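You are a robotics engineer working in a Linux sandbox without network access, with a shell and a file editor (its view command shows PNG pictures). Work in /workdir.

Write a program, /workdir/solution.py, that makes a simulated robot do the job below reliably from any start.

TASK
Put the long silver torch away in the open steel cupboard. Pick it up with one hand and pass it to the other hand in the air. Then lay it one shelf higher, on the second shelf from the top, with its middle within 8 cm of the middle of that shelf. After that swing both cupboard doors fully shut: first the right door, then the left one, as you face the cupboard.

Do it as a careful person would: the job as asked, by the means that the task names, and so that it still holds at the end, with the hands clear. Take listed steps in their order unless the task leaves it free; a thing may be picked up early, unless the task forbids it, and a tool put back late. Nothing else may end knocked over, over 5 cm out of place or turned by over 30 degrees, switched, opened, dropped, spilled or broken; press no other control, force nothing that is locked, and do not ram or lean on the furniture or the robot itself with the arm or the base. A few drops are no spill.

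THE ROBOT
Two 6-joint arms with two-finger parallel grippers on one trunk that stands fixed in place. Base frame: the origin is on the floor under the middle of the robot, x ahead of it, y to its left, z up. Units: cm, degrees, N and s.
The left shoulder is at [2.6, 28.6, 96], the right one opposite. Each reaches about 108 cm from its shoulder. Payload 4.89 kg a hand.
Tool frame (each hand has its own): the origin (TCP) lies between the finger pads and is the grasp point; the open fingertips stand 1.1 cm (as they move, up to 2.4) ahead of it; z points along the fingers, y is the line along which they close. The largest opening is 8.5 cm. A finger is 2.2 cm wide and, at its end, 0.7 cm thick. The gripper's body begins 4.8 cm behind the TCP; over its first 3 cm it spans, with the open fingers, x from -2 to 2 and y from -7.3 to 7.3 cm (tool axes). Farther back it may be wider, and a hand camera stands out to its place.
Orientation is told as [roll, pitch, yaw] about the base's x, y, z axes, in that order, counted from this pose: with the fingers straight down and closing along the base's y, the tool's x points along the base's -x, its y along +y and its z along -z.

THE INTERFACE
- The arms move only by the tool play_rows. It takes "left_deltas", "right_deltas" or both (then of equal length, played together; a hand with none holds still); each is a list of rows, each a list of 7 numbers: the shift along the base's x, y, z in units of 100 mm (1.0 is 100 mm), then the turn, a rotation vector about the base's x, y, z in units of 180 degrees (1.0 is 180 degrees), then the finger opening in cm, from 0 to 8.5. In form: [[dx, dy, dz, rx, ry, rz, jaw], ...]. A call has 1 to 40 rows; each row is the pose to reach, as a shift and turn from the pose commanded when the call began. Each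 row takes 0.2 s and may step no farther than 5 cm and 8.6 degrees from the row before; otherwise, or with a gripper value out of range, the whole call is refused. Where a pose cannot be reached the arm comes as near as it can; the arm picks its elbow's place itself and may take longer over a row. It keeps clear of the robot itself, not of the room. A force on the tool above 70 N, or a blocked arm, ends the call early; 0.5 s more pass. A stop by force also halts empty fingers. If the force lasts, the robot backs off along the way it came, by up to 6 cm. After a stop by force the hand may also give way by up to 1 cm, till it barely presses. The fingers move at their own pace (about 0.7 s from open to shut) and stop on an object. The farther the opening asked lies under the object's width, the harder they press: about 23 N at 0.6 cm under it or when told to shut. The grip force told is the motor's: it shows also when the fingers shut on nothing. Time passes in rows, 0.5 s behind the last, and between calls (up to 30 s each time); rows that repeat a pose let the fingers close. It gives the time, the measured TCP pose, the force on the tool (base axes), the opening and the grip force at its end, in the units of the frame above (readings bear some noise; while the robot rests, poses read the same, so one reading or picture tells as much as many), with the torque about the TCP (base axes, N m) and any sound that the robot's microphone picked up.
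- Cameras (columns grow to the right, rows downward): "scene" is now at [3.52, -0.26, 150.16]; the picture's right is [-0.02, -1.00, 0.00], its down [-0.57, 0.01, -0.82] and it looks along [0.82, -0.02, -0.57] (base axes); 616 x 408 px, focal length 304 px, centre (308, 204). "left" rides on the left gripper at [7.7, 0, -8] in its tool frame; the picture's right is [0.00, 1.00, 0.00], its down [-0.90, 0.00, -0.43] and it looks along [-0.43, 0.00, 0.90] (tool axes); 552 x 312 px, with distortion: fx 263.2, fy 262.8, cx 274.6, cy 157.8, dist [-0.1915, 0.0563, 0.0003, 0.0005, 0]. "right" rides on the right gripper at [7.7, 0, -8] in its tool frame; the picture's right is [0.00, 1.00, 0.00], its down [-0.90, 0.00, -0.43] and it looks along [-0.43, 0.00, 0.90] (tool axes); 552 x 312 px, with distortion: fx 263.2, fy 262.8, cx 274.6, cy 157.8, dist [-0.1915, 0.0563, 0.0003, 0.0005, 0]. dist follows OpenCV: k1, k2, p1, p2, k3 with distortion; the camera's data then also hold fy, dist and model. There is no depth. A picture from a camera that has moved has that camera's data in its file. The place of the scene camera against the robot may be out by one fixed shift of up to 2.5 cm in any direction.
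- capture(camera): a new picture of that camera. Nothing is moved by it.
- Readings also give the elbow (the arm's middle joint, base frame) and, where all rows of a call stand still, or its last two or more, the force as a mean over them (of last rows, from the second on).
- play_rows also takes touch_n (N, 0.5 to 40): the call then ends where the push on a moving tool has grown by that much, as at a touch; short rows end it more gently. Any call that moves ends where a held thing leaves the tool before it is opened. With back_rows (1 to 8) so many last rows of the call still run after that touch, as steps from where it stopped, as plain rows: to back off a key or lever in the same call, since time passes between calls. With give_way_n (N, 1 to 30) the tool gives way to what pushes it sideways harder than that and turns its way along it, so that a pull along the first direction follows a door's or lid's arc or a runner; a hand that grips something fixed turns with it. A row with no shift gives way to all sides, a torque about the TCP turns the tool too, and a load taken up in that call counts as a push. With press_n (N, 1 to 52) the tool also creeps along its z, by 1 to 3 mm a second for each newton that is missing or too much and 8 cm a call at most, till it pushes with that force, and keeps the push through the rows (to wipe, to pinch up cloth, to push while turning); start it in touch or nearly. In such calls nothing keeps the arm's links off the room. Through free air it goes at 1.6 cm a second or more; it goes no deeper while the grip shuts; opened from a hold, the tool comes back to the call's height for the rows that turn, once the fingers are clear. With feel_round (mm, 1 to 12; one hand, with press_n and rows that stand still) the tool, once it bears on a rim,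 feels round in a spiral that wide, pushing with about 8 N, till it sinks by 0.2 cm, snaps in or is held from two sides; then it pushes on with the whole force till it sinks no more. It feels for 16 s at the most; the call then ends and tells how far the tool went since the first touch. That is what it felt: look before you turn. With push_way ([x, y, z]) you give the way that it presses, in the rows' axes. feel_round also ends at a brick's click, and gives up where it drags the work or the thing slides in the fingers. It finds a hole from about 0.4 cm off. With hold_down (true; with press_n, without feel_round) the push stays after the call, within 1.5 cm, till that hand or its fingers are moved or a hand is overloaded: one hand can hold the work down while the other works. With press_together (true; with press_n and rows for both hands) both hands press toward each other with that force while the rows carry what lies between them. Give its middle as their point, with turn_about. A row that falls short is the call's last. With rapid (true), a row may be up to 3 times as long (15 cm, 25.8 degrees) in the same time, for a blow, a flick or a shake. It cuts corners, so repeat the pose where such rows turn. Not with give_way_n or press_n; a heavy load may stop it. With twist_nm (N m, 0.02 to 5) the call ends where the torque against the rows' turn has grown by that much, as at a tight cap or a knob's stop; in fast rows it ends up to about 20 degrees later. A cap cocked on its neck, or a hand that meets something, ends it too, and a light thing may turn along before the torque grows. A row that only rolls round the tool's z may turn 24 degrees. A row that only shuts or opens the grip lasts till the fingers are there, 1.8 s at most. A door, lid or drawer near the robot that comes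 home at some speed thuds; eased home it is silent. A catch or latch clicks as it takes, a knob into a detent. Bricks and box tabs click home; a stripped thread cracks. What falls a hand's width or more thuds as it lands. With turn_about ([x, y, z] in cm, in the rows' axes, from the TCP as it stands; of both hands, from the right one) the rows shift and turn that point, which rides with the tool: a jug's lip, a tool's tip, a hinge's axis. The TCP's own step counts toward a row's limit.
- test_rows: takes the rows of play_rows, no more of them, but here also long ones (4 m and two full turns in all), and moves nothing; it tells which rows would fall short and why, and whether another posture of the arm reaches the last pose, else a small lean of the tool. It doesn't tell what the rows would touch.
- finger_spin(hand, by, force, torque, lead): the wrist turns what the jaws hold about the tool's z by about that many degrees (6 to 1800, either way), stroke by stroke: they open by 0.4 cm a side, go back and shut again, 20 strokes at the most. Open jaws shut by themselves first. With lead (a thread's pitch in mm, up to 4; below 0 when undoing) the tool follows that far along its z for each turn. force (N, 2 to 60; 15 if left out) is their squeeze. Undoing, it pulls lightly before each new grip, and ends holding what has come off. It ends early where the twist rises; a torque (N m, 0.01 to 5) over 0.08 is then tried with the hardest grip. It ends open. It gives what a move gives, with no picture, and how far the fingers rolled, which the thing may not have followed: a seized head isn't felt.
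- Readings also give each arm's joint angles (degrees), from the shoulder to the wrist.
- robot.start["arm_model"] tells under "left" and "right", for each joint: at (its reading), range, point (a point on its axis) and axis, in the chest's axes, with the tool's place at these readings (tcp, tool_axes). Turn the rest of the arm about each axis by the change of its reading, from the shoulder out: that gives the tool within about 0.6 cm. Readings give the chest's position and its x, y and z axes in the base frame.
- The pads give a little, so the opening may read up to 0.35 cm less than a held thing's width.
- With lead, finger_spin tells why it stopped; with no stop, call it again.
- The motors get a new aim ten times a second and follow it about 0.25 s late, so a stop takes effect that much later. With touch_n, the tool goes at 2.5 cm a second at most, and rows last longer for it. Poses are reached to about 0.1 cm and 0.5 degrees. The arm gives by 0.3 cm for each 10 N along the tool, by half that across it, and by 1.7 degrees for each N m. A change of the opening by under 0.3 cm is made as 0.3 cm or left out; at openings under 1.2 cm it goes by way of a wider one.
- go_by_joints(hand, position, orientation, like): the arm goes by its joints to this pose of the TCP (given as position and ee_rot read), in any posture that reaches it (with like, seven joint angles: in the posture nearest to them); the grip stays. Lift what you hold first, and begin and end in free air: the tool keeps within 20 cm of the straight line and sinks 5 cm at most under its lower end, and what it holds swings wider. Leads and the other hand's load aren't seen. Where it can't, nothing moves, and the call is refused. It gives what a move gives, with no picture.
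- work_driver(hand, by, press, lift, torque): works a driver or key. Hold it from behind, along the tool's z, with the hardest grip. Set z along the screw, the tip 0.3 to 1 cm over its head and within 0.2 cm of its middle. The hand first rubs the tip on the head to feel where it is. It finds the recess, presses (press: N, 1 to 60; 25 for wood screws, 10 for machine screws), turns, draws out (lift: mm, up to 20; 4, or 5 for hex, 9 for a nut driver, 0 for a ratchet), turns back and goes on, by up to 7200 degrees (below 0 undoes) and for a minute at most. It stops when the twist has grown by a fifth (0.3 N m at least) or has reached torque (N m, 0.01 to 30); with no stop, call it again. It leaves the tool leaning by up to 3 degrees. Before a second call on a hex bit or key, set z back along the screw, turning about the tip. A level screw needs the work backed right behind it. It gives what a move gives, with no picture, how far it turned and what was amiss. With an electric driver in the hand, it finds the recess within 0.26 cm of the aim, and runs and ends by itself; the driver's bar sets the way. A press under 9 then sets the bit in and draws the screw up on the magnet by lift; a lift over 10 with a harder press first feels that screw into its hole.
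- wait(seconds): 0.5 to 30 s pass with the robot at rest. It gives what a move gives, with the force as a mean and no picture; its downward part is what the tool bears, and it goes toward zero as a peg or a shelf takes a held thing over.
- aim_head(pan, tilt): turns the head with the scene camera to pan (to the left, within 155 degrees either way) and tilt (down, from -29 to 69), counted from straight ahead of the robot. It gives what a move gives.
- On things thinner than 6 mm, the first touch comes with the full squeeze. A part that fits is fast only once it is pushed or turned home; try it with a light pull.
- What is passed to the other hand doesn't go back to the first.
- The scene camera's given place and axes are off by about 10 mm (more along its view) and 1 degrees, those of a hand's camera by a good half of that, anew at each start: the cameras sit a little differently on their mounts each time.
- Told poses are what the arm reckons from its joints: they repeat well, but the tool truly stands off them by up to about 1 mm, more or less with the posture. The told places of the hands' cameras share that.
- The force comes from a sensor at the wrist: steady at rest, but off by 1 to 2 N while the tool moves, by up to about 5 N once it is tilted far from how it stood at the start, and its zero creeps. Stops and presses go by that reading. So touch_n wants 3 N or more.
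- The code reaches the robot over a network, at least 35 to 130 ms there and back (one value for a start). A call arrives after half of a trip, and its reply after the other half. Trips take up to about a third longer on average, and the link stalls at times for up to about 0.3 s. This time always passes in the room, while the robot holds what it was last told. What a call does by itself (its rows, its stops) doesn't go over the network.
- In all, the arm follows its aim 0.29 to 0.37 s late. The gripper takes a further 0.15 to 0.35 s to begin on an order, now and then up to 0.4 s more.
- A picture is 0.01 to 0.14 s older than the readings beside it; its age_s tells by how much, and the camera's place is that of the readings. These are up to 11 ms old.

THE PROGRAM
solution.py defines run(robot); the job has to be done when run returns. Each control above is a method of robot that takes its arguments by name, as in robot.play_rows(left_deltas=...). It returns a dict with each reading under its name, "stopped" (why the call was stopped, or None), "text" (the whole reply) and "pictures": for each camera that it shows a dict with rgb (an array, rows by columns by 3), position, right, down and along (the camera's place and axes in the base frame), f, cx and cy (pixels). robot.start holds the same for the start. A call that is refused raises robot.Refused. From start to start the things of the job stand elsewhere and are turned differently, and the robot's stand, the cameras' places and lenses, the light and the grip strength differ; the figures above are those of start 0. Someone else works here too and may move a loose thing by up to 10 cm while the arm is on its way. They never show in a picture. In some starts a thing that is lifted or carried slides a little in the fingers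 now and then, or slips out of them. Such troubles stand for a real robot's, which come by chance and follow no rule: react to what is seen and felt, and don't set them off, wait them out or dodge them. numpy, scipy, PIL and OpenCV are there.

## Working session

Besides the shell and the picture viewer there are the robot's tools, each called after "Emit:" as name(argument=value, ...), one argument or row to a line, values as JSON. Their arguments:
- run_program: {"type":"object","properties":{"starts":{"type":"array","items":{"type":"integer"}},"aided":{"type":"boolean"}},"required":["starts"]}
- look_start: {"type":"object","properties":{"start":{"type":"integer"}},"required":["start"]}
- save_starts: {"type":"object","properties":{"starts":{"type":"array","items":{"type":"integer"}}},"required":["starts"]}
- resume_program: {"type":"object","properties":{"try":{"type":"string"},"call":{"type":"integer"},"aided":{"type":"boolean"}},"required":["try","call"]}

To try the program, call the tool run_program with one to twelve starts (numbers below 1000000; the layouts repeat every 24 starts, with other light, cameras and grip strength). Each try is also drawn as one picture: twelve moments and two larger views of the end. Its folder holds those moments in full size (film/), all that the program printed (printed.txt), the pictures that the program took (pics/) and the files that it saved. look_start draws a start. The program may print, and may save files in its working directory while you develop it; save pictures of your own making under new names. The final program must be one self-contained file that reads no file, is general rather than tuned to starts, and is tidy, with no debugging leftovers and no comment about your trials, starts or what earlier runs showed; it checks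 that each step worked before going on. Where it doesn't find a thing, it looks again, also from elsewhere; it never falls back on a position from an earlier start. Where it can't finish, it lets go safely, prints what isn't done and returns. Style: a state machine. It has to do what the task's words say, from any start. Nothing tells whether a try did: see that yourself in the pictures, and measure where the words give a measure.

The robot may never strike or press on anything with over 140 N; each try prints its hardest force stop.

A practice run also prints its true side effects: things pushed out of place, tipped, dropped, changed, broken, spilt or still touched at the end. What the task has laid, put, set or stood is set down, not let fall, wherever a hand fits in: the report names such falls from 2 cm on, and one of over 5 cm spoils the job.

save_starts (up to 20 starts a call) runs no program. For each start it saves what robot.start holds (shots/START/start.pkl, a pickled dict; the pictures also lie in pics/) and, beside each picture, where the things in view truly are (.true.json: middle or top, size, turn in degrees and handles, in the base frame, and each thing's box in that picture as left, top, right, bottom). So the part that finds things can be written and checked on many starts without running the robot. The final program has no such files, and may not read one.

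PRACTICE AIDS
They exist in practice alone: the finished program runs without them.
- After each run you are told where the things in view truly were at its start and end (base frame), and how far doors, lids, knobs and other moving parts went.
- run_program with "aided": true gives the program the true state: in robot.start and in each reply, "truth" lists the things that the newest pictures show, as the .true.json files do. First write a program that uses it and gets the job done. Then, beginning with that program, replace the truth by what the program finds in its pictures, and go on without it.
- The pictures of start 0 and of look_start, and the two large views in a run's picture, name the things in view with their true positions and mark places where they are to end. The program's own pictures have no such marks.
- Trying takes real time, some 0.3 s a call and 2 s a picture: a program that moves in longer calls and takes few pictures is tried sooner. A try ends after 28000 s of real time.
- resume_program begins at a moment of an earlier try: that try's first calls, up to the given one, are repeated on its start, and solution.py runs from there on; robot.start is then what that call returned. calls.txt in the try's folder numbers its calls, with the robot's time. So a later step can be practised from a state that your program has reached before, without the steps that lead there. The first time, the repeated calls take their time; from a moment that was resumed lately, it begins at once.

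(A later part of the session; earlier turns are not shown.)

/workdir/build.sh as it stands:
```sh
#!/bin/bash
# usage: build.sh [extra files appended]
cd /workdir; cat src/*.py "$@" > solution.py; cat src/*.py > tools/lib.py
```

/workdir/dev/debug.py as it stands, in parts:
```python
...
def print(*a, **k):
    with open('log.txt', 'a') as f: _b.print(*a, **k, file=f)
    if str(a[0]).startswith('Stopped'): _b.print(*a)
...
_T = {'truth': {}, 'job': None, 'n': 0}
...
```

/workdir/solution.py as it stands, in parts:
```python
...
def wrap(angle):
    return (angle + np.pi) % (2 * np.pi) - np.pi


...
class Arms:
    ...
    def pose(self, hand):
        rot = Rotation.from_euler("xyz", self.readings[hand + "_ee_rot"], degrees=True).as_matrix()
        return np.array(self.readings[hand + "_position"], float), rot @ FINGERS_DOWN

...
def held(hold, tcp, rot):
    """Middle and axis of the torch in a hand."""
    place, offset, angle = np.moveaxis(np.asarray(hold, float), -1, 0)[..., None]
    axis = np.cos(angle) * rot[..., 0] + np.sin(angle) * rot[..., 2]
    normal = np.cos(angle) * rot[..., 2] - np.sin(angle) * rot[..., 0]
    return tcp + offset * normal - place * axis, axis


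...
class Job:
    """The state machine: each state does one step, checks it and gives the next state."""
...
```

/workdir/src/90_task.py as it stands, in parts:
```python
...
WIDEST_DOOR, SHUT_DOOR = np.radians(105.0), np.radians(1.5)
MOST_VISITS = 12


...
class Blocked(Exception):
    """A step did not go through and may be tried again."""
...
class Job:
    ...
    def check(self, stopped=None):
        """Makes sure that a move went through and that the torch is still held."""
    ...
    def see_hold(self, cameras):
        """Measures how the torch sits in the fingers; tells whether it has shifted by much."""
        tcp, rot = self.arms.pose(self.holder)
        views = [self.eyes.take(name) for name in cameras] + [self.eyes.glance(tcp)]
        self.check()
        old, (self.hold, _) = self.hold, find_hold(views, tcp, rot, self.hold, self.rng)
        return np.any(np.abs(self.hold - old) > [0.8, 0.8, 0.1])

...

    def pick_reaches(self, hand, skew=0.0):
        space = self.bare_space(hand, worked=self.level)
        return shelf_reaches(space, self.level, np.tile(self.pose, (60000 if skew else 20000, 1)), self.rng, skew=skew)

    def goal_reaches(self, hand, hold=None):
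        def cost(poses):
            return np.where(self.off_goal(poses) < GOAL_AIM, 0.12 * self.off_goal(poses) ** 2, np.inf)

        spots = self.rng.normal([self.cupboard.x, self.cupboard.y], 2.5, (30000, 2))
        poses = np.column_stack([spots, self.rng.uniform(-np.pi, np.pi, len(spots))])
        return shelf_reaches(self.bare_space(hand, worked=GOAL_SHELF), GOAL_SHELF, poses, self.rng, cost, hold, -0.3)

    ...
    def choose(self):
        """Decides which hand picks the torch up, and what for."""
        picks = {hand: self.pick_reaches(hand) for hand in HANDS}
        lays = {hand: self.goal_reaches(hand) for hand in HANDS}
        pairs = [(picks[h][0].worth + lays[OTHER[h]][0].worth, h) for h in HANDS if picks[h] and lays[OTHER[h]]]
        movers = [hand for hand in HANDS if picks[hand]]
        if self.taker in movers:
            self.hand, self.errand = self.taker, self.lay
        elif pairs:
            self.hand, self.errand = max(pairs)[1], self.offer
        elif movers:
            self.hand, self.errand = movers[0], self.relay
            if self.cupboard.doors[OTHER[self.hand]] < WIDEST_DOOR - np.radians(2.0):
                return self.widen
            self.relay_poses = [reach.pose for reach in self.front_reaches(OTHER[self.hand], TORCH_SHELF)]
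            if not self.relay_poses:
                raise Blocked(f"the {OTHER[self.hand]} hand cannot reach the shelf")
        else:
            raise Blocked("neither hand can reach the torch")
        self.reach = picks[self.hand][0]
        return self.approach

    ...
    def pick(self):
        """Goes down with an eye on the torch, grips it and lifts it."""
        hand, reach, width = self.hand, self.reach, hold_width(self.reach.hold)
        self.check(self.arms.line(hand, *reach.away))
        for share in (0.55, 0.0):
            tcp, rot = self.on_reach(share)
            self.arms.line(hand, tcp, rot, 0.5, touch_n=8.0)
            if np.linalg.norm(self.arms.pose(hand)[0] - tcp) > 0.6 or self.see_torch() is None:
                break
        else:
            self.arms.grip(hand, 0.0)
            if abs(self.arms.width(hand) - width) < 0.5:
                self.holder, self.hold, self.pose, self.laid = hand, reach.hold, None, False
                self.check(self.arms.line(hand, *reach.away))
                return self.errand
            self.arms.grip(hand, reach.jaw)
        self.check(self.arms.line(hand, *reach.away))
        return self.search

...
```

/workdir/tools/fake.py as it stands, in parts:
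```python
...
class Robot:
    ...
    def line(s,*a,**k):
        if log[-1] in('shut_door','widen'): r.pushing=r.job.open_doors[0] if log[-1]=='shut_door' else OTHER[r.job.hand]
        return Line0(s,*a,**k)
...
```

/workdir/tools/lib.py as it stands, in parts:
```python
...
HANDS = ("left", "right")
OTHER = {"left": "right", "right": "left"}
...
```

```bash
cd /workdir && cat src/58_torch.py src/60_things.py src/70_holds.py; cat dev/debug.py
```

```text
# ---------------------------------------------------------------- the torch in a picture

# The torch from its tail to its lens: place along the axis from the middle, and radius.
TORCH_HALF, BODY_RADIUS, HEAD_RADIUS, SWITCH_PLACE = 8.3, 1.5, 2.2, 0.8
TORCH_PROFILE = np.array([(-TORCH_HALF, BODY_RADIUS), (2.3, BODY_RADIUS), (4.0, HEAD_RADIUS), (TORCH_HALF, HEAD_RADIUS)])
TORCH_LEAN, TORCH_REST = 0.057, 1.98  # how it lies: the slope of its axis and the height of its middle
TAIL_RIM, LENS_RIM = -8.0, 8.15


def torch_radius(place):
    return np.interp(place, *TORCH_PROFILE.T)


def lying(poses, level):
    """Middle and axis (toward the lens) of a torch that lies at x, y, yaw."""
    x, y, yaw = np.moveaxis(np.asarray(poses, float), -1, 0)
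    return (np.stack([x, y, np.full_like(x, level + TORCH_REST)], -1),
            unit(np.stack([np.cos(yaw), np.sin(yaw), np.full_like(x, TORCH_LEAN)], -1)))


def torch_balls(middle, axis):
    places = np.array([-7.1, -5.6, -4.1, -2.6, -1.1, 0.4, 1.9, 3.3, 4.9, 6.5])
    return np.column_stack([middle + places[:, None] * axis, torch_radius(places) + 0.1])


def marks(places, spreads, weights, ring=0, face=0, out=0.0):
    """Spots on the torch, each with what an edge along it, any edge and a bare picture there speak for the torch.

    The edge runs along the torch or in a ring round it. Spread 0 faces the eye and 1 is the outline;
    on an end face, 1 is the far side.
    """
    return [(place, spread, ring, face, torch_radius(place) + out,
             (torch_radius(place + 0.1) - torch_radius(place - 0.1)) / 0.2, *weights)
            for place in places for spread in spreads]


OUTLINE, ARC, BAND, FAR_ARC = (-1, 1), (-0.7, -0.35, 0.0, 0.35, 0.7), (-0.35, 0.0, 0.35), (-0.85, -0.62, 0.62, 0.85, 1.0)
MARK_GROUPS = [
    marks((-7.3, -5.5, -4.3, -3.1, -1.9, -0.7, 0.5, 1.7), OUTLINE, (1.12, -0.28, 0.41, -0.49)),  # body
    marks((2.8, 3.5), OUTLINE, (0.24, 0.09, 0.62, -0.29)),  # cone
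    marks((4.5, 5.5, 6.8, 7.6), OUTLINE, (0.7, 0.25, 0.11, -0.38)),  # head
    marks((5.2, 5.8, 6.4), ARC, (0.01, 0.74, 0.37, -0.62), 1),  # grooves
    marks((LENS_RIM,), ARC, (0.84, 0.35, -0.65, -0.29), 1),  # rim of the head
    marks((TAIL_RIM,), ARC, (0.61, 0.79, 0.09, -0.64), 1),  # rim of the tail
    marks((LENS_RIM,), FAR_ARC, (0.67, 0.11, 0.39, -0.75), 1, 1),  # face of the head
    marks((TAIL_RIM,), FAR_ARC, (0.81, -0.16, 0.39, -0.18), 1, -1),  # face of the tail
    marks((LENS_RIM,), ARC + (1.0,), (0.0, 0.79, 0.58, -0.54), 1, 1, -1.1),  # lens
    marks((-6.3,), BAND, (0.54, 0.36, -0.46, -0.18), 1),  # step of the tail cap
    marks((-4.5, -3.0, -1.5), BAND, (0.25, -0.22, 0.48, 0.08)),  # knurl
    marks((-7.2, 2.6, 4.2, 7.3), BAND, (-0.1, -0.58, 0.25, 0.24)),  # smooth parts
    marks((-7.0, -4.0, -1.0, 1.5, 5.0, 7.5), OUTLINE, (-0.33, 0.07, -0.64, -0.28), out=0.9),  # beside it
    marks((-9.3, 9.3), (-0.5, 0.5), (-0.6, -0.45, -0.22, 0.13), 1),  # beyond its ends
    marks(SWITCH_PLACE + np.array([-1.6, -0.4, 0.4, 1.6]), np.linspace(-0.85, 0.85, 7), (0.0, 0.0, 0.0, 0.0), out=0.2),
]
MARKS = np.array(sum(MARK_GROUPS, []), np.float32)
SWITCH_WEIGHT = 2.6
TORCH_SEEN = 4.5  # the least score of a torch that is there
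COARSE, FINE = 0.45, 0.1  # cm by which edges are spread out


def torch_marks(view, middle, axis):
    """Pixels of the marks, the direction of the edge expected at each, and how much of each the torch lets the eye see."""
    place, spread, ring, face, radius, flare = MARKS.T[:6]
    middle, axis = (np.asarray(v, np.float32)[..., None, :] for v in (middle, axis))
    sight = view.eye.astype(np.float32) - middle
    along = (sight * axis).sum(-1)
    toward = sight - along[..., None] * axis
    off = np.linalg.norm(toward, axis=-1) + 1e-4
    toward = toward / off[..., None]
    beside = np.cross(axis, toward)
    limit = (radius + flare * (along - place)) / off
    angle = spread * np.where(face != 0, np.float32(np.pi), np.arccos(np.clip(limit, -1, 1)))
    cos, sin = np.cos(angle), np.sin(angle)
    outward = cos[..., None] * toward + sin[..., None] * beside
    points = middle + place[:, None] * axis + radius[:, None] * outward
    ways = np.where(ring[:, None] > 0, cos[..., None] * beside - sin[..., None] * toward, axis + flare[:, None] * outward)
    far = np.hypot(along - place, off)
    seen = np.where(face != 0, np.clip(4 * face * (along - place) / far, 0, 1), (limit < 1) * np.clip(1.5 * off / far, ring, 1))
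    for disc, size in ((TAIL_RIM, BODY_RADIUS), (4.0, HEAD_RADIUS), (LENS_RIM, HEAD_RADIUS)):
        share = (disc - place) / (along - place + 1e-6)
        crossing = np.hypot(radius * cos * (1 - share) + off * share, radius * sin * (1 - share))
        seen = seen * ~((share > 0) & (share < 1) & (crossing < size - 0.1))
    pixels = view.project(points)
    return pixels, unit(view.project(points + 0.05 * ways) - pixels + 1e-9), seen


class Sight:
    """The edges of a view, where a torch could show in it at about this distance."""

    def __init__(self, view, usable, far):
        self.view, self.scale, self._edges = view, view.focal[0] / far, {}
        self.usable = cv2.erode(usable.astype(np.float32), np.ones((3, 3)), borderValue=0)
        self.light = cv2.GaussianBlur(view.light, (0, 0), 0.15 * self.scale)
        slope = view.slopes(1.0)
        size = np.linalg.norm(slope, axis=-1) + 1e-9
        way = slope / size[..., None]
        grid = np.dstack(np.meshgrid(*map(np.arange, view.size))).astype(np.float32)
        crest = size >= np.maximum(*(cv2.remap(size, grid + s * way, None, cv2.INTER_LINEAR) for s in (-1, 1)))
        dim = np.exp(-cv2.GaussianBlur(view.light, (0, 0), 2.0))
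        grain = 2.5 * np.median(size / dim) * dim + 0.01
        strength = self.usable * crest * size ** 3 / (size ** 3 + (grain + 0.15 * cv2.dilate(size, np.ones((7, 7)))) ** 3)
        bold = self.usable * size ** 3 / (size ** 3 + (1.5 * grain + 0.03) ** 3)
        self.contrast = np.tanh(5.0 * cv2.GaussianBlur(bold, (0, 0), 0.6 * self.scale))
        self.crests = strength[..., None] * np.dstack([way[..., 1] ** 2 - way[..., 0] ** 2, -2 * way.prod(-1), np.ones_like(size)])

    def edges(self, blur):
        """For each pixel: the edges near it as cosine and sine of their doubled angle, their amount, and whether it counts."""
        if blur not in self._edges:
            size = np.hypot(blur * self.scale, 0.8)
            spread = cv2.GaussianBlur(self.crests, (0, 0), size) * np.float32([2.5 * size, 2.5 * size, 5.0])
            self._edges[blur] = np.dstack([spread, self.usable])
        return self._edges[blur]

    def cues(self, middle, axis, blur):
        """What the picture has at each mark, and how much darker than its surroundings it is at the switch."""
        pixels, ways, seen = torch_marks(self.view, middle, axis)
        cos2, sin2, busy, usable = np.moveaxis(self.view.sample(self.edges(blur), pixels), -1, 0)
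        aligned = np.tanh(cos2 * (ways[..., 0] ** 2 - ways[..., 1] ** 2) + sin2 * 2 * ways.prod(-1))
        last, shape = -len(MARK_GROUPS[-1]), pixels.shape[:-2] + (4, -1)
        light = self.view.sample(self.light, pixels[..., last:, :]).reshape(shape)
        dark = np.clip((light[..., ::3, :].min(-2) - light[..., 1:3, :].max(-2)) / 0.3, 0, 1)
        switch = (dark * (seen * usable)[..., last:].reshape(shape).min(-2)).max(-1)
        return seen[..., None] * np.stack([aligned, np.minimum(busy, 1), usable * self.view.sample(self.contrast, pixels), usable], -1), switch

    def score(self, middle, axis, blur=FINE):
        cues, switch = self.cues(middle, axis, blur)
        return (cues * MARKS[:, 6:]).sum((-1, -2)) + SWITCH_WEIGHT * switch


def peaks(score, trials, apart, count):
    """The best few of many trials at the coarse scale, no two of them alike."""
    scores = np.concatenate([score(part, COARSE) for part in np.array_split(trials, len(trials) // 1500 + 1)])
    out = []
    for _ in range(count):
        out.append(trials[scores.argmax()])
        off = trials - out[-1]
        scores[np.all(np.abs(np.column_stack([off[:, :2], wrap(off[:, 2])])) < apart, axis=1)] = -np.inf
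    return out


def settle(score, starts, spread, rng):
    """The best fit near any of the starts, and its score."""
    spread = np.asarray(spread)
    starts = starts + [climb(lambda trials: score(trials, COARSE), start, spread, rng, 3, 60)[0] for start in starts]
    found = sorted((climb(score, start, 0.4 * spread, rng, 3, 60) for start in starts), key=lambda f: -f[1])
    return max((climb(score, start, 0.25 * spread, rng, 5, 100) for start, _ in found[:3]), key=lambda f: f[1])

# ---------------------------------------------------------------- finding the things on the shelves

BIN_HALF, BIN_HEIGHT = np.array([11.75, 7.5]), 12.5
ROUND_THINGS = {TORCH_SHELF: (2.9, 3.5, 7.8), GOAL_SHELF: (5.6, 5.6, 7.5)}  # coloured radius, radius, height


def shelf_grid(cupboard, level, step, front=0.0):
    xs, ys = np.arange(SHELF_FRONT + front, SHELF_BACK - 1, step), np.arange(1 - SHELF_HALF, SHELF_HALF - 1, step)
    return cupboard.to_base(np.stack(np.meshgrid(xs, ys, [level]), -1).reshape(-1, 3))


def shelf_sight(view, cupboard, level, things):
    """The view's edges on and around a shelf, without those of the shelf itself, the robot and the things."""
    rays = cv2.resize(view.rays(), tuple(map(int, view.size)))
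    reach = max(view.eye[2] - level, 0.0) / np.maximum(-rays[..., 2], 1e-3)
    x, y, _ = np.moveaxis(cupboard.from_base(view.eye + reach[..., None] * rays), -1, 0)
    on = ((x > SHELF_FRONT) & (x < SHELF_BACK) & (np.abs(y) < SHELF_HALF)).astype(np.float32)
    around = (x > SHELF_FRONT - 12.0) & (x < SHELF_BACK + 6.0) & (np.abs(y) < SHELF_HALF + 3.0)
    border = cv2.morphologyEx(on, cv2.MORPH_GRADIENT, np.ones((7, 7)))
    free = (view.depths(cupboard.prisms(spare=0.0), []) > reach - 6.0) & (view.depths([]) > reach)
    for thing in things:
        if thing[4] == level:
            free &= thing_pixels(view, thing) == 0
    free = cv2.erode(free.astype(np.uint8), np.ones((5, 5)))
    usable = (0.4 + 0.6 * on) * around * free * (1 - border) * (1 - cv2.dilate(np.maximum(*view.tints()), np.ones((5, 5))))
    return Sight(view, usable, max(1.3 * (view.eye[2] - level), 15.0))


def thing_pixels(view, thing):
    x, y, half_x, half_y, low, high, yaw, radius = thing
    angles = np.radians(np.arange(5.0, 360.0, 20.0))
    ring = np.column_stack([np.cos(angles), np.sin(angles)])
    rim = (np.sign(ring) * [half_x, half_y] + (radius + 0.2) * ring) @ turn(2, yaw)[:2, :2].T + [x, y]
    pixels = view.project(np.array([(*spot, z) for spot in rim for z in np.linspace(low, high, 4)]))
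    pixels = pixels[pixels[:, 0] > -999].round().astype(np.int32)
    mask = np.zeros(view.size[::-1], np.uint8)
    return cv2.fillConvexPoly(mask, cv2.convexHull(pixels), 1) if len(pixels) else mask


def alike(poses, pose):
    """From 0 to 1: how well poses of a lying torch agree with this one."""
    off = poses - pose
    return np.exp(-0.5 * ((off[..., :2] ** 2).sum(-1) / 1.2 ** 2 + (wrap(off[..., 2]) / 0.12) ** 2))


def find_torch(sights, cupboard, level, rng, expected=None):
    """The likeliest x, y and yaw of the torch on a shelf, and its score; in doubt, near the expected ones."""
    def score(poses, blur=FINE):
        trust = 0.0 if expected is None else TORCH_SEEN * alike(poses, expected)
        return trust + sum(sight.score(*lying(poses, level), blur) for sight in sights)

    grid = shelf_grid(cupboard, level + TORCH_REST, 0.9, -1.0)
    contrast = sum(sight.view.sample(sight.contrast * sight.usable, sight.view.project(grid)) for sight in sights)
    poses = np.array([(x, y, yaw) for x, y, _ in grid[np.argsort(-contrast)[:600]] for yaw in np.radians(np.arange(0, 360, 9))])
    starts = peaks(score, poses, [2.0, 2.0, 0.4], 8)
    starts += [starts[0] + [0.0, 0.0, np.pi]] + ([] if expected is None else [expected])
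    return settle(score, starts, [0.7, 0.7, 0.08], rng)


def find_bin(views, depths, blues, cupboard, rng):
    """The blue bin on the torch's shelf as a block, or None."""
    half = BIN_HALF - 0.5
    rim = [(x, s * half[1], 0.4) for x in np.linspace(-half[0], half[0], 7) for s in (-1, 1)]
    rim += [(s * half[0], y, 0.4) for y in np.linspace(-half[1], half[1], 5) for s in (-1, 1)]
    rim += [(x, s * half[1], BIN_HEIGHT - 0.6) for x in np.linspace(-4.0, half[0], 5) for s in (-1, 1)]
    rim += [(-half[0], s * half[1], z) for z in (2.5, 5.0) for s in (-1, 1)]
    around = [(-half[0] - 1.6, y, 0.0) for y in np.linspace(-half[1], half[1], 8)]
    around += [(x, s * (half[1] + 1.6), 0.0) for x in np.linspace(-half[0], -4.0, 4) for s in (-1, 1)]
    signs = np.repeat([1.0, -1.0], [len(rim), len(around)])
    filled = [ndimage.binary_fill_holes(blue > 0.5).astype(np.float32) for blue in blues]

    def score(poses):
        points = np.array(rim + around) @ np.swapaxes(turn(2, poses[:, 2]), 1, 2)
        points = points + np.column_stack([poses[:, :2], np.full(len(poses), TORCH_SHELF)])[:, None]
        return sum((view.shows(points, depth) * signs * (2 * view.sample(mask, view.project(points)) - 1)).mean(1)
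                   for view, depth, mask in zip(views, depths, filled))

    poses = np.array([(x, y, cupboard.yaw + yaw) for x, y, _ in shelf_grid(cupboard, 0.0, 1.5, 4.0) for yaw in (-0.3, 0.0, 0.3)])
    pose, top = climb(score, poses[score(poses).argmax()], [1.0, 1.0, 0.1], rng)
    return prism(*pose[:2], *BIN_HALF, TORCH_SHELF, TORCH_SHELF + BIN_HEIGHT, pose[2]) if top > 0.45 else None


def round_match(view, depth, tint, spots, level):
    """How well a coloured upright cylinder shows at each spot, and how much of it could be seen."""
    radius, outer, height = ROUND_THINGS[level]
    toward = unit((view.eye - spots) * [1, 1, 0])[:, None]
    beside = np.cross(UP, toward)
    angles, highs = (a.reshape(-1, 1) for a in np.meshgrid(np.radians([-60, -30, 0, 30, 60]), [1.0, 2.5, 4.0, 5.2]))
    inner = spots[:, None] + radius * (np.cos(angles) * toward + np.sin(angles) * beside) + highs * UP
    around = np.array([(0, 1, 2), (0, -1, 2), (0, 1, 4), (0, -1, 4), (1, 0, 0), (0.8, 0.6, 0), (0.8, -0.6, 0), (0, 0, height)])
    rest = spots[:, None] + (outer + 0.3) * (around[:, :1] * toward + around[:, 1:2] * beside) + around[:, 2:] * UP
    seen = view.shows(inner, depth, 1.0)
    spill = (view.shows(rest, depth, 1.0) * view.sample(tint, view.project(rest))).mean(1)
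    return (seen * (1.5 * view.sample(tint, view.project(inner)) - 0.5)).mean(1) - 0.7 * spill, seen.mean(1)


def find_things(views, cupboard, known, rng):
    """The bin, the spools and the tape as blocks; known ones stay where the views cannot tell."""
    depths = [view.depths(cupboard.prisms(spare=0.0)) for view in views]
    tints = [view.tints() for view in views]
    old_bin = [t for t in known if not t[7]]
    new_bin = find_bin(views, depths, [blue for blue, _ in tints], cupboard, rng)
    things = [new_bin] if new_bin else old_bin
    depths = [np.minimum(depth, view.depths(things, [])) for view, depth in zip(views, depths)]
    blanks = [(view.depths(things, []) > 900).astype(np.float32) for view in views]
    for level, (_, radius, height) in ROUND_THINGS.items():
        grid = shelf_grid(cupboard, level, 0.6, 1.0)
        for colour in (0, 1):
            def score(spots):
                return sum(round_match(view, depth, tint[colour] * blank, spots, level)[0]
                           for view, depth, tint, blank in zip(views, depths, tints, blanks))

            scores = score(grid)
            while scores.max() > 0.5:
                x, y, _ = grid[scores.argmax()]
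                things.append(prism(x, y, 0.0, 0.0, level, level + height, rounding=radius))
                scores[np.hypot(grid[:, 0] - x, grid[:, 1] - y) < 2 * radius] = -9.0
    for thing in known:
        spot = np.array([[thing[0], thing[1], thing[4]]])
        if thing[7] and not any(t[7] and t[4] == thing[4] and np.hypot(t[0] - thing[0], t[1] - thing[1]) < thing[7] for t in things):
            looks = [round_match(view, depth, np.maximum(*tint), spot, thing[4]) for view, depth, tint in zip(views, depths, tints)]
            if not any(seen[0] > 0.7 and match[0] < -0.2 for match, seen in looks):
                things.append(thing)
    return things

# ---------------------------------------------------------------- holds on the torch
# A hold is the place along the torch that is nearest to the TCP, the offset of its axis from the TCP,
# and its angle from the tool's x toward the tool's z.

def held(hold, tcp, rot):
    """Middle and axis of the torch in a hand."""
    place, offset, angle = np.moveaxis(np.asarray(hold, float), -1, 0)[..., None]
    axis = np.cos(angle) * rot[..., 0] + np.sin(angle) * rot[..., 2]
    normal = np.cos(angle) * rot[..., 2] - np.sin(angle) * rot[..., 0]
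    return tcp + offset * normal - place * axis, axis


def hold_pose(hold, middle, axis, side):
    """The tool's pose for a hold, with the hand on this side of the torch."""
    place, offset, angle = np.moveaxis(np.asarray(hold, float), -1, 0)[..., None]
    normal = -unit(side - (side * axis).sum(-1, keepdims=True) * axis) * np.sign(np.cos(angle))
    x, z = np.cos(angle) * axis - np.sin(angle) * normal, np.sin(angle) * axis + np.cos(angle) * normal
    return middle + place * axis - offset * normal, np.stack([x, np.cross(z, x), z], -1)


def from_above(axis, roll):
    return np.cos(roll)[..., None] * UP + np.sin(roll)[..., None] * np.cross(axis, UP)


def torch_gaps(balls, middle, axis):
    """Gap of each ball to the torch."""
    offsets = balls[:, :3] - middle[..., None, :]
    along = (offsets * axis[..., None, :]).sum(-1)
    out = np.sqrt(np.maximum((offsets ** 2).sum(-1) - along ** 2, 0)) - torch_radius(along)
    over = np.abs(along) - TORCH_HALF
    return np.hypot(np.maximum(out, 0), np.maximum(over, 0)) + np.minimum(np.maximum(out, over), 0) - balls[:, 3]


def lowest(tcp, rot, jaw):
    """Height of the hand's lowest point."""
    balls = hand_balls(jaw)
    return tcp[..., 2] + (rot[..., 2, :] @ balls[:, :3].T - balls[:, 3]).min(-1)


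def pad_touch(holds, width):
    """How far the pads reach past the torch's axis, and the places where their line of touch begins and ends."""
    place, offset, angle = np.moveaxis(np.asarray(holds, float), -1, 0)
    cos, sin, tip = np.cos(angle) + 1e-9, np.sin(angle) + 1e-9, fingertip_reach(width)
    sides = np.sort([(x + offset * sin) / cos for x in (-PAD_HALF, PAD_HALF)], axis=0)
    ends = np.sort([(z - offset * cos) / sin for z in (tip - PAD_LENGTH, tip)], axis=0)
    bite = tip * np.abs(cos) + PAD_HALF * np.abs(sin) - offset * np.sign(cos)
    return bite, place + np.maximum(sides[0], ends[0]), place + np.minimum(sides[1], ends[1])


def hand_sight(view, tcp):
    """The view's edges but for those of the robot's parts in front of a held torch."""
    far = np.linalg.norm(tcp - view.eye)
    return Sight(view, view.depths([]) > far + 1.5, far)


def find_hold(views, tcp, rot, expected, rng):
    """The hold that the views show, and its score; the farther from the expected one, the clearer it has to be."""
    sights = [hand_sight(view, tcp) for view in views]

    def score(holds, blur=FINE):
        doubt = 2.5 * np.log1p((((holds - expected) / [0.6, 0.4, 0.06]) ** 2).sum(-1))
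        return sum(sight.score(*held(holds, tcp, rot), blur) for sight in sights) - doubt

    holds = np.stack(np.meshgrid(np.arange(-9.0, 9.1, 0.8), np.arange(-2.4, 2.5, 0.6),
                                 expected[2] + np.radians(np.arange(-100.0, 101.0, 5.0))), -1).reshape(-1, 3)
    starts = peaks(score, holds[pad_touch(holds, 4.0)[0] > 0.0], [1.7, 1.3, 0.2], 4)
    return settle(score, starts + [expected], [0.6, 0.4, 0.06], rng)


# ---- dev-only logging
import time as _time, pickle as _pickle, functools as _ft
import builtins as _b
def print(*a, **k):
    with open('log.txt', 'a') as f: _b.print(*a, **k, file=f)
    if str(a[0]).startswith('Stopped'): _b.print(*a)
np.set_printoptions(precision=2, suppress=True, linewidth=200)
_T = {'truth': {}, 'job': None, 'n': 0}
_note = Arms.note
def _note2(self, reply):
    for t in reply.get('truth') or []:
        _T['truth'][t['name']] = t
    if reply.get('stopped'):
        print('      stopped:', reply['stopped'][11:75], '| t', reply.get('clock'))
    for line in reply.get('text', '').split('\n'):
        if 'hardest press' in line and line != _T.get('press'): _T['press'] = line; print('      PRESS', line, reply.get('clock'))
        if any(w in line for w in ('sound', 'heard', 'thud', 'click')) and not line.startswith('stopped'):
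            print('      SOUND', line[:200])
    return _note(self, reply)
Arms.note = _note2
def _true():
    t = _T['truth'].pop('torch', None)
    return t and (t['centre'], t['yaw'], t['tilt'], t['foot_top_z'])
from scipy.optimize import least_squares as _ls
def _true_hold(t, tcp, rot, exp):
    c, yaw, tilt, ft = t
    def res(p):
        m, ax = held(p[:3], tcp, rot); m = m + p[4] * rot[:, 1]
        n = np.cross(ax, rot[:, 1]); up = np.cos(p[3]) * n + np.sin(p[3]) * rot[:, 1]
        x = unit(ax - TORCH_LEAN * up); z = unit(up + TORCH_LEAN * ax); y = np.cross(z, x)
        ext = 16.85 * abs(x[2]) + 4.4 * abs(y[2]) + 4.5 * abs(z[2])
        return np.r_[(m + 0.28 * z - c) / 0.1, wrap(np.arctan2(x[1], x[0]) - np.radians(yaw)) * np.hypot(x[0], x[1]) / 0.015, (np.arccos(z[2]) - np.radians(tilt)) / 0.015,
                     (ext - ft[1] + ft[0]) / 0.15, p[4] / 0.15, (p[:3] - exp) / [3, 2, 0.5]]
    best = min((_ls(res, [exp[0], exp[1], exp[2] + da, r, 0]) for r in np.arange(0.3, 6.2, 1.05) for da in (0, -0.6, 0.6)), key=lambda o: o.cost)
    return best.x[:3], best.cost, best.x[3]
def _hs(h):
    b, f, l = pad_touch(h, hold_width(h)); return f'[{h[0]:.2f} {h[1]:.2f} {np.degrees(h[2]):.0f}|b{b:.1f} {f:.1f}..{l:.1f}]'
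def _wrap_state(name):
    f = getattr(Job, name)
    @_ft.wraps(f)
    def g(self, *a, **k):
        _T['job'] = self
        t0 = _time.time()
        print(f'[{self.arms.readings["clock"]:.0f}] {name} hand={self.hand} holder={self.holder}')
        try: out = f(self, *a, **k)
        except (Blocked, Slipped, self.arms.robot.Refused) as e:
            print('   TROUBLE', type(e).__name__, str(e)[:150]); raise
        if name == 'survey' and self.cupboard: print('   cupboard', round(self.cupboard.x, 2), round(self.cupboard.y, 2), np.degrees([self.cupboard.yaw, *self.cupboard.doors.values()]), len(self.things))
        if name == 'search': print('   cupboard', round(self.cupboard.x, 2), round(self.cupboard.y, 2), np.degrees([self.cupboard.yaw, *self.cupboard.doors.values()]), [np.round(self.cupboard.from_base([t[0], t[1], 0])[:2]).astype(int).tolist() for t in self.things])
        if name == 'choose' and self.reach: print('   reach', self.hand, round(self.reach.worth, 1), _hs(self.reach.hold), self.errand.__name__)
        if name == 'offer' and self.passing: print('   passing', _hs(self.passing.hold), self.arms.pose(self.holder)[0])
        return out
    setattr(Job, name, g)
for _n in 'survey search choose widen approach pick relay offer take_over lay park review shut_door withdraw recover give_up'.split():
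    _wrap_state(_n)
def _dump(kind, data):
    _T['n'] += 1
    def slim(v):
        if isinstance(v, View):
            d = dict(v.__dict__); d['_slopes'] = {}; d['rgb'] = v.rgb.astype(np.uint8); d.pop('light'); d['mount'] = v.mount.copy(); return ('View', d)
        if isinstance(v, Cupboard): return ('Cupboard', dict(v.__dict__, doors=dict(v.doors)))
        if isinstance(v, (list, tuple)): return [slim(x) for x in v]
        return None if isinstance(v, np.random.Generator) else v
    _pickle.dump(slim(data), open(f'{_T["n"]:02d}_{kind}.pkl', 'wb'))
_shelf_sight = shelf_sight
def shelf_sight(*a):
    s = _shelf_sight(*a); s.args = a; s.true = _true(); s.new = True; return s
_find_torch = find_torch
def find_torch(sights, cupboard, level, rng, expected=None):
    out = _find_torch(sights, cupboard, level, rng, expected); s = sights[-1]
    if s.new: s.new = False; _dump('find_torch', (([s.args[0]], *s.args[1:]), (out, expected), s.true))
    print(f'   find_torch#{_T["n"]} n{len(sights)}', out[0][:2], np.degrees(wrap(out[0][2])).round(1), 'score', round(float(out[1]), 1), '' if expected is None else f'alike {alike(out[0], expected):.2f}', '| true', s.true and s.true[:3])
    return out
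_find_hold = find_hold
def find_hold(*a):
    out = _find_hold(*a); true = _true(); th = None
    if true: th = _true_hold(true, a[1], a[2], np.array(a[3], float)); true = true + (th[0], th[2])
    _dump('find_hold', (a, out, true))
    print(f'   find_hold#{_T["n"]}', _hs(a[3]), '->', _hs(out[0]), 'score', round(float(out[1]), 1), th and f'| true {_hs(th[0])} {th[1]:.1f}')
    return out
_grip = Arms.grip
def _grip2(self, hand, jaw):
    _grip(self, hand, jaw)
    if jaw == 0 and self.width(hand) > 1: print('      grip', hand, self.width(hand), [self.readings[h + '_contact_force'] for h in HANDS])
Arms.grip = _grip2
_swing = Job.swing
def _swing2(self, *a):
    out = _swing(self, *a); print('   swing', a[:2], out, np.degrees(self.cupboard.doors[a[1]]).round(2)); return out
Job.swing = _swing2
_play = Arms.play
def _play2(self, hand, tcps, rots, **o):
    try:
        out = _play(self, hand, tcps, rots, **o)
    except Exception:
        print('      REFUSED at', self.pose(hand)[0], np.degrees(self.joints(hand)), 'first', tcps[0], np.degrees(inverse(hand, tcps[0], rots[0]))); raise
    t, r = self.pose(hand)
    if out in ('out of reach', 'fell short'): print('      SHORT', out, hand, np.degrees(self.shunned[hand][-1:]))
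    e, a = np.linalg.norm(t - tcps[-1]), np.degrees(Rotation.from_matrix(r @ rots[-1].T).magnitude())
    dq = np.degrees(np.abs(self.joints(hand) - inverse(hand, t, r)).max())
    if not out and (e > 0.4 or a > 1.2 or not dq < 3): print(f'      OFF {hand} {e:.2f} cm {a:.1f} deg dq {dq:.1f} q', np.degrees(self.joints(hand)), 'want', np.degrees(inverse(hand, tcps[-1], rots[-1])), self.readings['text'].split('\n')[-1][:150])
    return out
Arms.play = _play2
```

```bash
cd /workdir && cp -r src /tmp/src_ctx4 && python - <<'EOF'
import re
p='src/90_task.py'; s=open(p).read()
old=s[s.index("        picks = {hand: self.pick_reaches(hand) for hand in HANDS}\n"):s.index("        if self.taker in movers:")]
new='''        for hands, skew in product([(self.taker,), HANDS] if self.taker else [HANDS], (0.0, PICK_SKEW)):
            picks = {hand: self.pick_reaches(hand, skew) for hand in hands}
            movers = [hand for hand in hands if picks[hand]]
            if movers:
                break
        else:
            raise Blocked("neither hand can reach the torch")
        lays = {hand: self.goal_reaches(hand) for hand in HANDS}
        pairs = [(picks[hand][0].worth + lays[OTHER[hand]][0].worth, hand) for hand in movers if lays[OTHER[hand]]]
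'''
s=s.replace(old,new)
s=s.replace('''        elif movers:
            self.hand, self.errand = movers[0], self.relay''','''        else:
            self.hand, self.errand = movers[0], self.relay''')
s=s.replace('''        else:
            raise Blocked("neither hand can reach the torch")
        self.reach = picks''','''        self.reach = picks''')
s=s.replace('''                self.check(self.arms.line(hand, *reach.away))
                return self.errand
''','''                self.check(self.arms.line(hand, *reach.away))
                self.see_hold([hand])
                return self.errand
''')
s=s.replace("def pick_reaches(self, hand, skew=0.0):","def pick_reaches(self, hand, skew):")
s=s.replace("MOST_VISITS = 12\n","PICK_SKEW = 0.8  # so far may a hand stand turned to a torch that it cannot reach squarely\nMOST_VISITS = 12\n")
open(p,'w').write(s)
EOF
sed -n '/def choose/,/def widen/p' src/90_task.py; cat tools/fake.py | head -120; cat tools/moved2.py
```

```text
    def choose(self):
        """Decides which hand picks the torch up, and what for."""
        for hands, skew in product([(self.taker,), HANDS] if self.taker else [HANDS], (0.0, PICK_SKEW)):
            picks = {hand: self.pick_reaches(hand, skew) for hand in hands}
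            movers = [hand for hand in hands if picks[hand]]
            if movers:
                break
        else:
            raise Blocked("neither hand can reach the torch")
        lays = {hand: self.goal_reaches(hand) for hand in HANDS}
        pairs = [(picks[hand][0].worth + lays[OTHER[hand]][0].worth, hand) for hand in movers if lays[OTHER[hand]]]
        if self.taker in movers:
            self.hand, self.errand = self.taker, self.lay
        elif pairs:
            self.hand, self.errand = max(pairs)[1], self.offer
        else:
            self.hand, self.errand = movers[0], self.relay
            if self.cupboard.doors[OTHER[self.hand]] < WIDEST_DOOR - np.radians(2.0):
                return self.widen
            self.relay_poses = [reach.pose for reach in self.front_reaches(OTHER[self.hand], TORCH_SHELF)]
            if not self.relay_poses:
                raise Blocked(f"the {OTHER[self.hand]} hand cannot reach the shelf")
        self.reach = picks[self.hand][0]
        return self.approach

    def widen(self):
"""kinematic stand-in: checks the planners on all layouts, with perfect perception"""
import sys,pickle,json,time
sys.path.insert(0,'/workdir/tools')
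import lib
from lib import *
np.set_printoptions(precision=1,suppress=True,linewidth=200)
log=[]
def jaw_shut(s,h): return s.r[h+'_gripper_width']<1
THINGS=pickle.load(open('/workdir/dev/things.pkl','rb'))
class Robot:
    class Refused(Exception): pass
    def __init__(s,n,shift=None):
        s.start=pickle.load(open(f'/workdir/shots/{n}/start.pkl','rb')); s.r={k:v for k,v in s.start.items() if k!='pictures'}
        tr={t['name']:t for t in json.load(open(f'/workdir/shots/{n}/pics/000_scene.true.json'))['things']}
        top=tr['second supply cupboard shelf']['top']; s.cup=Cupboard(top[0],top[1],0,{h:np.radians(100) for h in HANDS})
        s.pose=np.array([*tr['torch']['centre'][:2],np.radians(tr['torch']['yaw'])]); s.things=THINGS[n]; s.job=None; s.t=0
    worst=(9,)
    def reply(s,stopped=None): return dict(s.r,stopped=stopped,text='',clock=s.t)
    def test_rows(s,**k): return {'text':''}
    def wait(s,**k): return s.reply()
    def aim_head(s,**k): return s.reply()
    def play_rows(s,touch_n=None,**k):
        (key,rows),=k.items(); h=key.split('_')[0]; rows=np.array(rows)
        if not np.isfinite(rows).all(): raise s.Refused('nan')
        tcp=np.array(s.r[h+'_position']); rot=Rotation.from_euler('xyz',s.r[h+'_ee_rot'],degrees=True).as_matrix()@FINGERS_DOWN
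        T=np.vstack([tcp,tcp+rows[:,:3]*10]); R=np.concatenate([rot[None],Rotation.from_rotvec(rows[:,3:6]*np.pi).as_matrix()@rot])
        if np.linalg.norm(np.diff(T,axis=0),axis=1).max()>5 or Rotation.from_matrix(R[1:]@R[:-1].swapaxes(1,2)).magnitude().max()>np.radians(8.6): raise s.Refused('step')
        stopped=None; last=len(T)-1
        if touch_n and touch_n>=15: last-=8; stopped='touch'
        elif touch_n and s.job.holder==h: stopped='touch'
        q=inverse(h,T[:last+1],R[:last+1])
        if not np.isfinite(q[1:]).all(): print('      OUT OF FAMILY',h,np.degrees(q[0]))
        if s.job.cupboard and log[-1:]!=['x']:
            C,Rr=body_balls(h,q[np.isfinite(q[:,0])],0.0); n=len(ARM_BALLS); pushing=jaw_shut(s,h) and log[-1] in('shut_door','widen') and h in s.job.arms.jaw and s.pushing
            g=prism_gaps(C[:,:n],Rr[:n],s.cup.prisms(without=s.pushing or None,spare=0.0)).min(); s.worst=min(s.worst,(round(float(g),1),log[-1]))
        qq=q[np.isfinite(q[:,0])][-1]
        s.t+=0.2*len(rows)+0.6
        s.r[h+'_position']=T[last]; s.r[h+'_ee_rot']=Rotation.from_matrix(R[last]@FINGERS_DOWN).as_euler('xyz',degrees=True); s.r[h+'_joint angles']=np.insert(np.degrees(qq),2,0)
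        jaw=rows[-1,6]; j=s.job
        if jaw==0 and not j.stowed:
            if j.holder==h: jaw=hold_width(j.hold)
            elif j.holder: jaw=hold_width(j.passing.hold)
            elif j.reach and j.hand==h and np.linalg.norm(T[last]-j.reach.at[0])<1: jaw=hold_width(j.reach.hold)
        s.r[h+'_gripper_width']=jaw
        return s.reply(stopped)
def trial(n,seed=0,verbose=False,prep=None):
    r=Robot(n)
    if prep: prep(r)
    lib.Eyes.take=lambda s,name:type('V',(),{'name':name})(); lib.Eyes.view=lambda s,name,p:type('V',(),{'name':name})()
    lib.find_fingers=lambda *a:1.0; lib.fit_cupboard=lambda *a:1.0; lib.locate_cupboard=lambda *a:r.cup; lib.find_things=lambda *a:list(r.things)
    lib.shelf_sight=lambda *a:1; lib.find_hold=lambda v,t,ro,e,rng:(np.array(e),1.0)
    def ft(sights,c,level,rng,expected=None):
        if expected is not None: r.pose=expected
        return r.pose,20.0
    lib.find_torch=ft
    log.clear(); r.pushing=None
    class J(Job):
        def __init__(s,robot):
            super().__init__(robot); r.job=s; s.rng=np.random.default_rng(seed)
    def line(s,*a,**k):
        if log[-1] in('shut_door','widen'): r.pushing=r.job.open_doors[0] if log[-1]=='shut_door' else OTHER[r.job.hand]
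        return Line0(s,*a,**k)
    lib.Arms.line=line
    for name in 'survey search choose widen approach pick relay offer take_over lay park shut_door withdraw recover give_up'.split():
        def mk(name):
            def f(s):
                log.append(name+(':'+s.hand[0] if name in('pick','lay') else '')); t0=time.time(); r.pushing=None
                try: return getattr(Job0,name)(s)
                except Blocked as e:
                    print('   blocked in',name,e,[np.degrees(s.arms.joints(h)) for h in HANDS]); raise
                finally:
                    if verbose: print('  ',name,round(time.time()-t0,1))
            f.__name__=name; return f
        setattr(J,name,mk(name))
    lib.Job=J; t0=time.time()
    lib.run(r); lib.Job=Job0
    print(n,seed,'OK' if 'give_up' not in log else 'FAIL',f'cpu {time.time()-t0:.0f} sim {r.t:.0f} {r.worst}',' '.join(x for x in log[2:] if x not in('approach','take_over','withdraw','shut_door')),flush=True)
    return r
Job0=lib.Job; Line0=lib.Arms.line
if __name__=='__main__':
    for n in sys.argv[2:]: trial(int(n),int(sys.argv[1]),len(sys.argv)==3)
from moved import *
def two(job):
    n,p=job; r=Robot(n); j=Job0(r); j.cupboard,j.things,j.pose=r.cup,list(r.things),p; out=[]
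    for skew in map(float,sys.argv[1:]):
        w={h:j.pick_reaches(h,skew) for h in HANDS}; out.append([round(w[h][0].worth) if w[h] else 0 for h in HANDS])
    return out
if __name__=='__main__':
    bad=[r for r in pickle.load(open('/tmp/moved.pkl','rb')) if not any(r[2])]
    with mp.Pool(2) as pool: res=pool.map(two,[r[:2] for r in bad],1)
    for (n,p,w,c,g),o in zip(bad,res): print(n,p[:2],round(np.degrees(p[2])),'gap',round(float(g),1),o)
```

```bash
cd /workdir && cat > dev/skew.py <<'EOF'

# ---- dev-only: force skewed picks
_jr = judge_reaches
def judge_reaches(space, level, width, trials, *a):
    holds, at, away, worth, room = _jr(space, level, width, trials, *a)
    return holds, at, away, worth + 14 * np.minimum(np.abs(trials[:, 10]), 0.65), room
_pr = Job.pick_reaches
def _pr2(self, hand, skew):
    _T['picks'] = _T.get('picks', 0) + 1
    out = _pr(self, hand, PICK_SKEW if _T['picks'] <= 4 else skew)
    if out:
        r = out[0]; m, ax = held(r.hold, *r.at)
        print('   skew', hand, np.degrees(wrap(np.arctan2(ax[1], ax[0]) - r.pose[2])).round(0), 'jaw', r.jaw)
    return out
Job.pick_reaches = _pr2
EOF
./build.sh dev/debug.py dev/skew.py && python -c "import ast;ast.parse(open('solution.py').read())" && cat tools/sum.py; ls runs 2>/dev/null | tail -3; ls
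```

```text
import sys,glob,re
for f in sorted(glob.glob(f'/workdir/runs/{sys.argv[1]}_*/log.txt')):
    t=open(f).read().split('\n'); st=[l.split()[1] for l in t if l.startswith('[')]
    short={'survey':'','search':'S','choose':'c','widen':'W','approach':'a','pick':'P','relay':'R','offer':'O','take_over':'T','lay':'L','review':'v','shut_door':'D','withdraw':'w','recover':'!','park':'K','give_up':'X'}
    sc=[float(re.search(r'score (\S+)',l).group(1)) for l in t if 'find_torch' in l and 'alike' not in l]
    print(f.split('/')[-2][4:],''.join(short[s] for s in st),'search',sc,'clicks',sum('click' in l for l in t),'thuds',sum('thud' in l for l in t))
    for l in t:
        if re.search('TROUBLE|SHORT|OFF|PRESS|Stopped|REFUSED',l): print('    ',l.strip()[:170])
016_start60
016_start61
016_start62
build.sh
dev
pics
runs
shots
solution.py
src
start0
tools
```

Emit:
run_program(
  starts=[0,1,2,3,5,6],
  aided=true,
)

```text
start 0: the program ran to its end; ended at 424 s after 177 calls; force stops 0; side effects: none; picture: runs/017_start0/film.png
truly, at the start (base frame, cm): torch middle [95.4, 2.5, 78.1], turned -75.0 degrees; second supply cupboard shelf top [98.5, 0.0, 110.6], turned -90.0 degrees; right supply cupboard door middle [53.8, -45.2, 92.0], turned to 100.0 degrees (shut 0.0, open 105.0); left supply cupboard door middle [53.8, 45.2, 92.0], turned to 100.0 degrees (shut 0.0, open 105.0); masking tape middle [85.4, 22.1, 116.8], turned -78.0 degrees; masking tape middle [85.4, 22.1, 114.3], turned -78.0 degrees; masking tape middle [85.4, 22.1, 111.8], turned -78.0 degrees
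truly, at the end (base frame, cm): torch middle [97.5, 0.3, 112.7], turned -144.0 degrees; right supply cupboard door middle [75.7, -21.2, 92.0], turned to -0.0 degrees (shut 0.0, open 105.0); left supply cupboard door middle [75.7, 21.2, 92.0], turned to -0.0 degrees (shut 0.0, open 105.0)
truly, parts that move: right supply cupboard door turns from 0 (shut) to 105 (open) degrees: 100 at the start, 0 to 100 on the way, -0 at the end; left supply cupboard door turns from 0 (shut) to 105 (open) degrees: 100 at the start, -0 to 100 on the way, -0 at the end

start 1: the program ran to its end; ended at 291 s after 127 calls; force stops 0; side effects: none; picture: runs/017_start1/film.png
truly, at the start (base frame, cm): torch middle [87.1, 3.5, 78.1], turned 91.0 degrees; second supply cupboard shelf top [98.5, 0.0, 110.6], turned -90.0 degrees; right supply cupboard door middle [53.8, -45.2, 92.0], turned to 100.0 degrees (shut 0.0, open 105.0); left supply cupboard door middle [53.8, 45.2, 92.0], turned to 100.0 degrees (shut 0.0, open 105.0)
truly, at the end (base frame, cm): torch middle [97.3, 2.1, 112.6], turned -160.0 degrees; second supply cupboard shelf top [98.5, 0.0, 110.6], turned -90.0 degrees; right supply cupboard door middle [75.7, -21.2, 92.0], turned to -0.0 degrees (shut 0.0, open 105.0); left supply cupboard door middle [75.7, 21.2, 92.0], turned to -0.0 degrees (shut 0.0, open 105.0)
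truly, parts that move: right supply cupboard door turns from 0 (shut) to 105 (open) degrees: 100 at the start, 0 to 100 on the way, -0 at the end; left supply cupboard door turns from 0 (shut) to 105 (open) degrees: 100 at the start, -0 to 100 on the way, -0 at the end

start 2: the program ran to its end; ended at 251 s after 107 calls; force stops 0; side effects: none; picture: runs/017_start2/film.png
truly, at the start (base frame, cm): torch middle [83.0, -2.7, 78.0], turned -25.0 degrees; second supply cupboard shelf top [98.5, 0.0, 110.6], turned -90.0 degrees; right supply cupboard door middle [53.8, -45.2, 92.0], turned to 100.0 degrees (shut 0.0, open 105.0); left supply cupboard door middle [53.8, 45.2, 92.0], turned to 100.0 degrees (shut 0.0, open 105.0); masking tape middle [85.4, 22.1, 116.8], turned -78.0 degrees; masking tape middle [85.4, 22.1, 114.3], turned -78.0 degrees
truly, at the end (base frame, cm): torch middle [96.6, -2.3, 112.7], turned -178.0 degrees; second supply cupboard shelf top [98.5, 0.0, 110.6], turned -90.0 degrees; right supply cupboard door middle [75.7, -21.2, 92.0], turned to -0.0 degrees (shut 0.0, open 105.0); left supply cupboard door middle [75.7, 21.2, 92.0], turned to -0.0 degrees (shut 0.0, open 105.0)
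truly, parts that move: right supply cupboard door turns from 0 (shut) to 105 (open) degrees: 100 at the start, 0 to 100 on the way, -0 at the end; left supply cupboard door turns from 0 (shut) to 105 (open) degrees: 100 at the start, -0 to 100 on the way, -0 at the end

start 3: the program ran to its end; ended at 349 s after 152 calls; force stops 0; side effects: none; picture: runs/017_start3/film.png
truly, at the start (base frame, cm): torch middle [96.9, -25.0, 78.1], turned -124.0 degrees; second supply cupboard shelf top [103.5, -5.0, 110.6], turned -90.0 degrees; right supply cupboard door middle [58.8, -50.2, 92.0], turned to 100.0 degrees (shut 0.0, open 105.0); left supply cupboard door middle [58.8, 40.2, 92.0], turned to 100.0 degrees (shut 0.0, open 105.0)
truly, at the end (base frame, cm): torch middle [102.1, -5.9, 112.7], turned -38.0 degrees; second supply cupboard shelf top [103.5, -5.0, 110.6], turned -90.0 degrees; right supply cupboard door middle [80.7, -26.2, 92.0], turned to -0.0 degrees (shut 0.0, open 105.0); left supply cupboard door middle [80.7, 16.2, 92.0], turned to -0.0 degrees (shut 0.0, open 105.0)
truly, parts that move: right supply cupboard door turns from 0 (shut) to 105 (open) degrees: 100 at the start, 0 to 100 on the way, -0 at the end; left supply cupboard door turns from 0 (shut) to 105 (open) degrees: 100 at the start, -0 to 100 on the way, -0 at the end

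start 5: the program ran to its end; ended at 270 s after 119 calls; force stops 0; side effects: none; picture: runs/017_start5/film.png
truly, at the start (base frame, cm): torch middle [84.4, 0.7, 78.0], turned 14.0 degrees; second supply cupboard shelf top [98.5, 5.0, 110.6], turned -90.0 degrees; right supply cupboard door middle [53.8, -40.2, 92.0], turned to 100.0 degrees (shut 0.0, open 105.0); left supply cupboard door middle [53.8, 50.2, 92.0], turned to 100.0 degrees (shut 0.0, open 105.0)
truly, at the end (base frame, cm): torch middle [98.1, 5.4, 112.4], turned -164.0 degrees; second supply cupboard shelf top [98.5, 5.0, 110.6], turned -90.0 degrees; right supply cupboard door middle [75.7, -16.2, 92.0], turned to -0.0 degrees (shut 0.0, open 105.0); left supply cupboard door middle [75.7, 26.2, 92.0], turned to -0.0 degrees (shut 0.0, open 105.0)
truly, parts that move: right supply cupboard door turns from 0 (shut) to 105 (open) degrees: 100 at the start, 0 to 100 on the way, -0 at the end; left supply cupboard door turns from 0 (shut) to 105 (open) degrees: 100 at the start, -0 to 100 on the way, -0 at the end

start 6: the program ran to its end; ended at 235 s after 107 calls; force stops 0; side effects: none; picture: runs/017_start6/film.png
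truly, at the start (base frame, cm): torch middle [96.9, 18.6, 78.1], turned 0.0 degrees; second supply cupboard shelf top [98.5, 10.0, 110.6], turned -90.0 degrees; right supply cupboard door middle [53.8, -35.2, 92.0], turned to 100.0 degrees (shut 0.0, open 105.0); left supply cupboard door middle [53.8, 55.2, 92.0], turned to 100.0 degrees (shut 0.0, open 105.0)
truly, at the end (base frame, cm): torch middle [97.5, 9.7, 112.3], turned -179.0 degrees; right supply cupboard door middle [75.7, -11.2, 92.0], turned to -0.0 degrees (shut 0.0, open 105.0); left supply cupboard door middle [75.7, 31.2, 92.0], turned to -0.0 degrees (shut 0.0, open 105.0)
truly, parts that move: right supply cupboard door turns from 0 (shut) to 105 (open) degrees: 100 at the start, 0 to 100 on the way, -0 at the end; left supply cupboard door turns from 0 (shut) to 105 (open) degrees: 100 at the start, -0 to 100 on the way, -0 at the end
```

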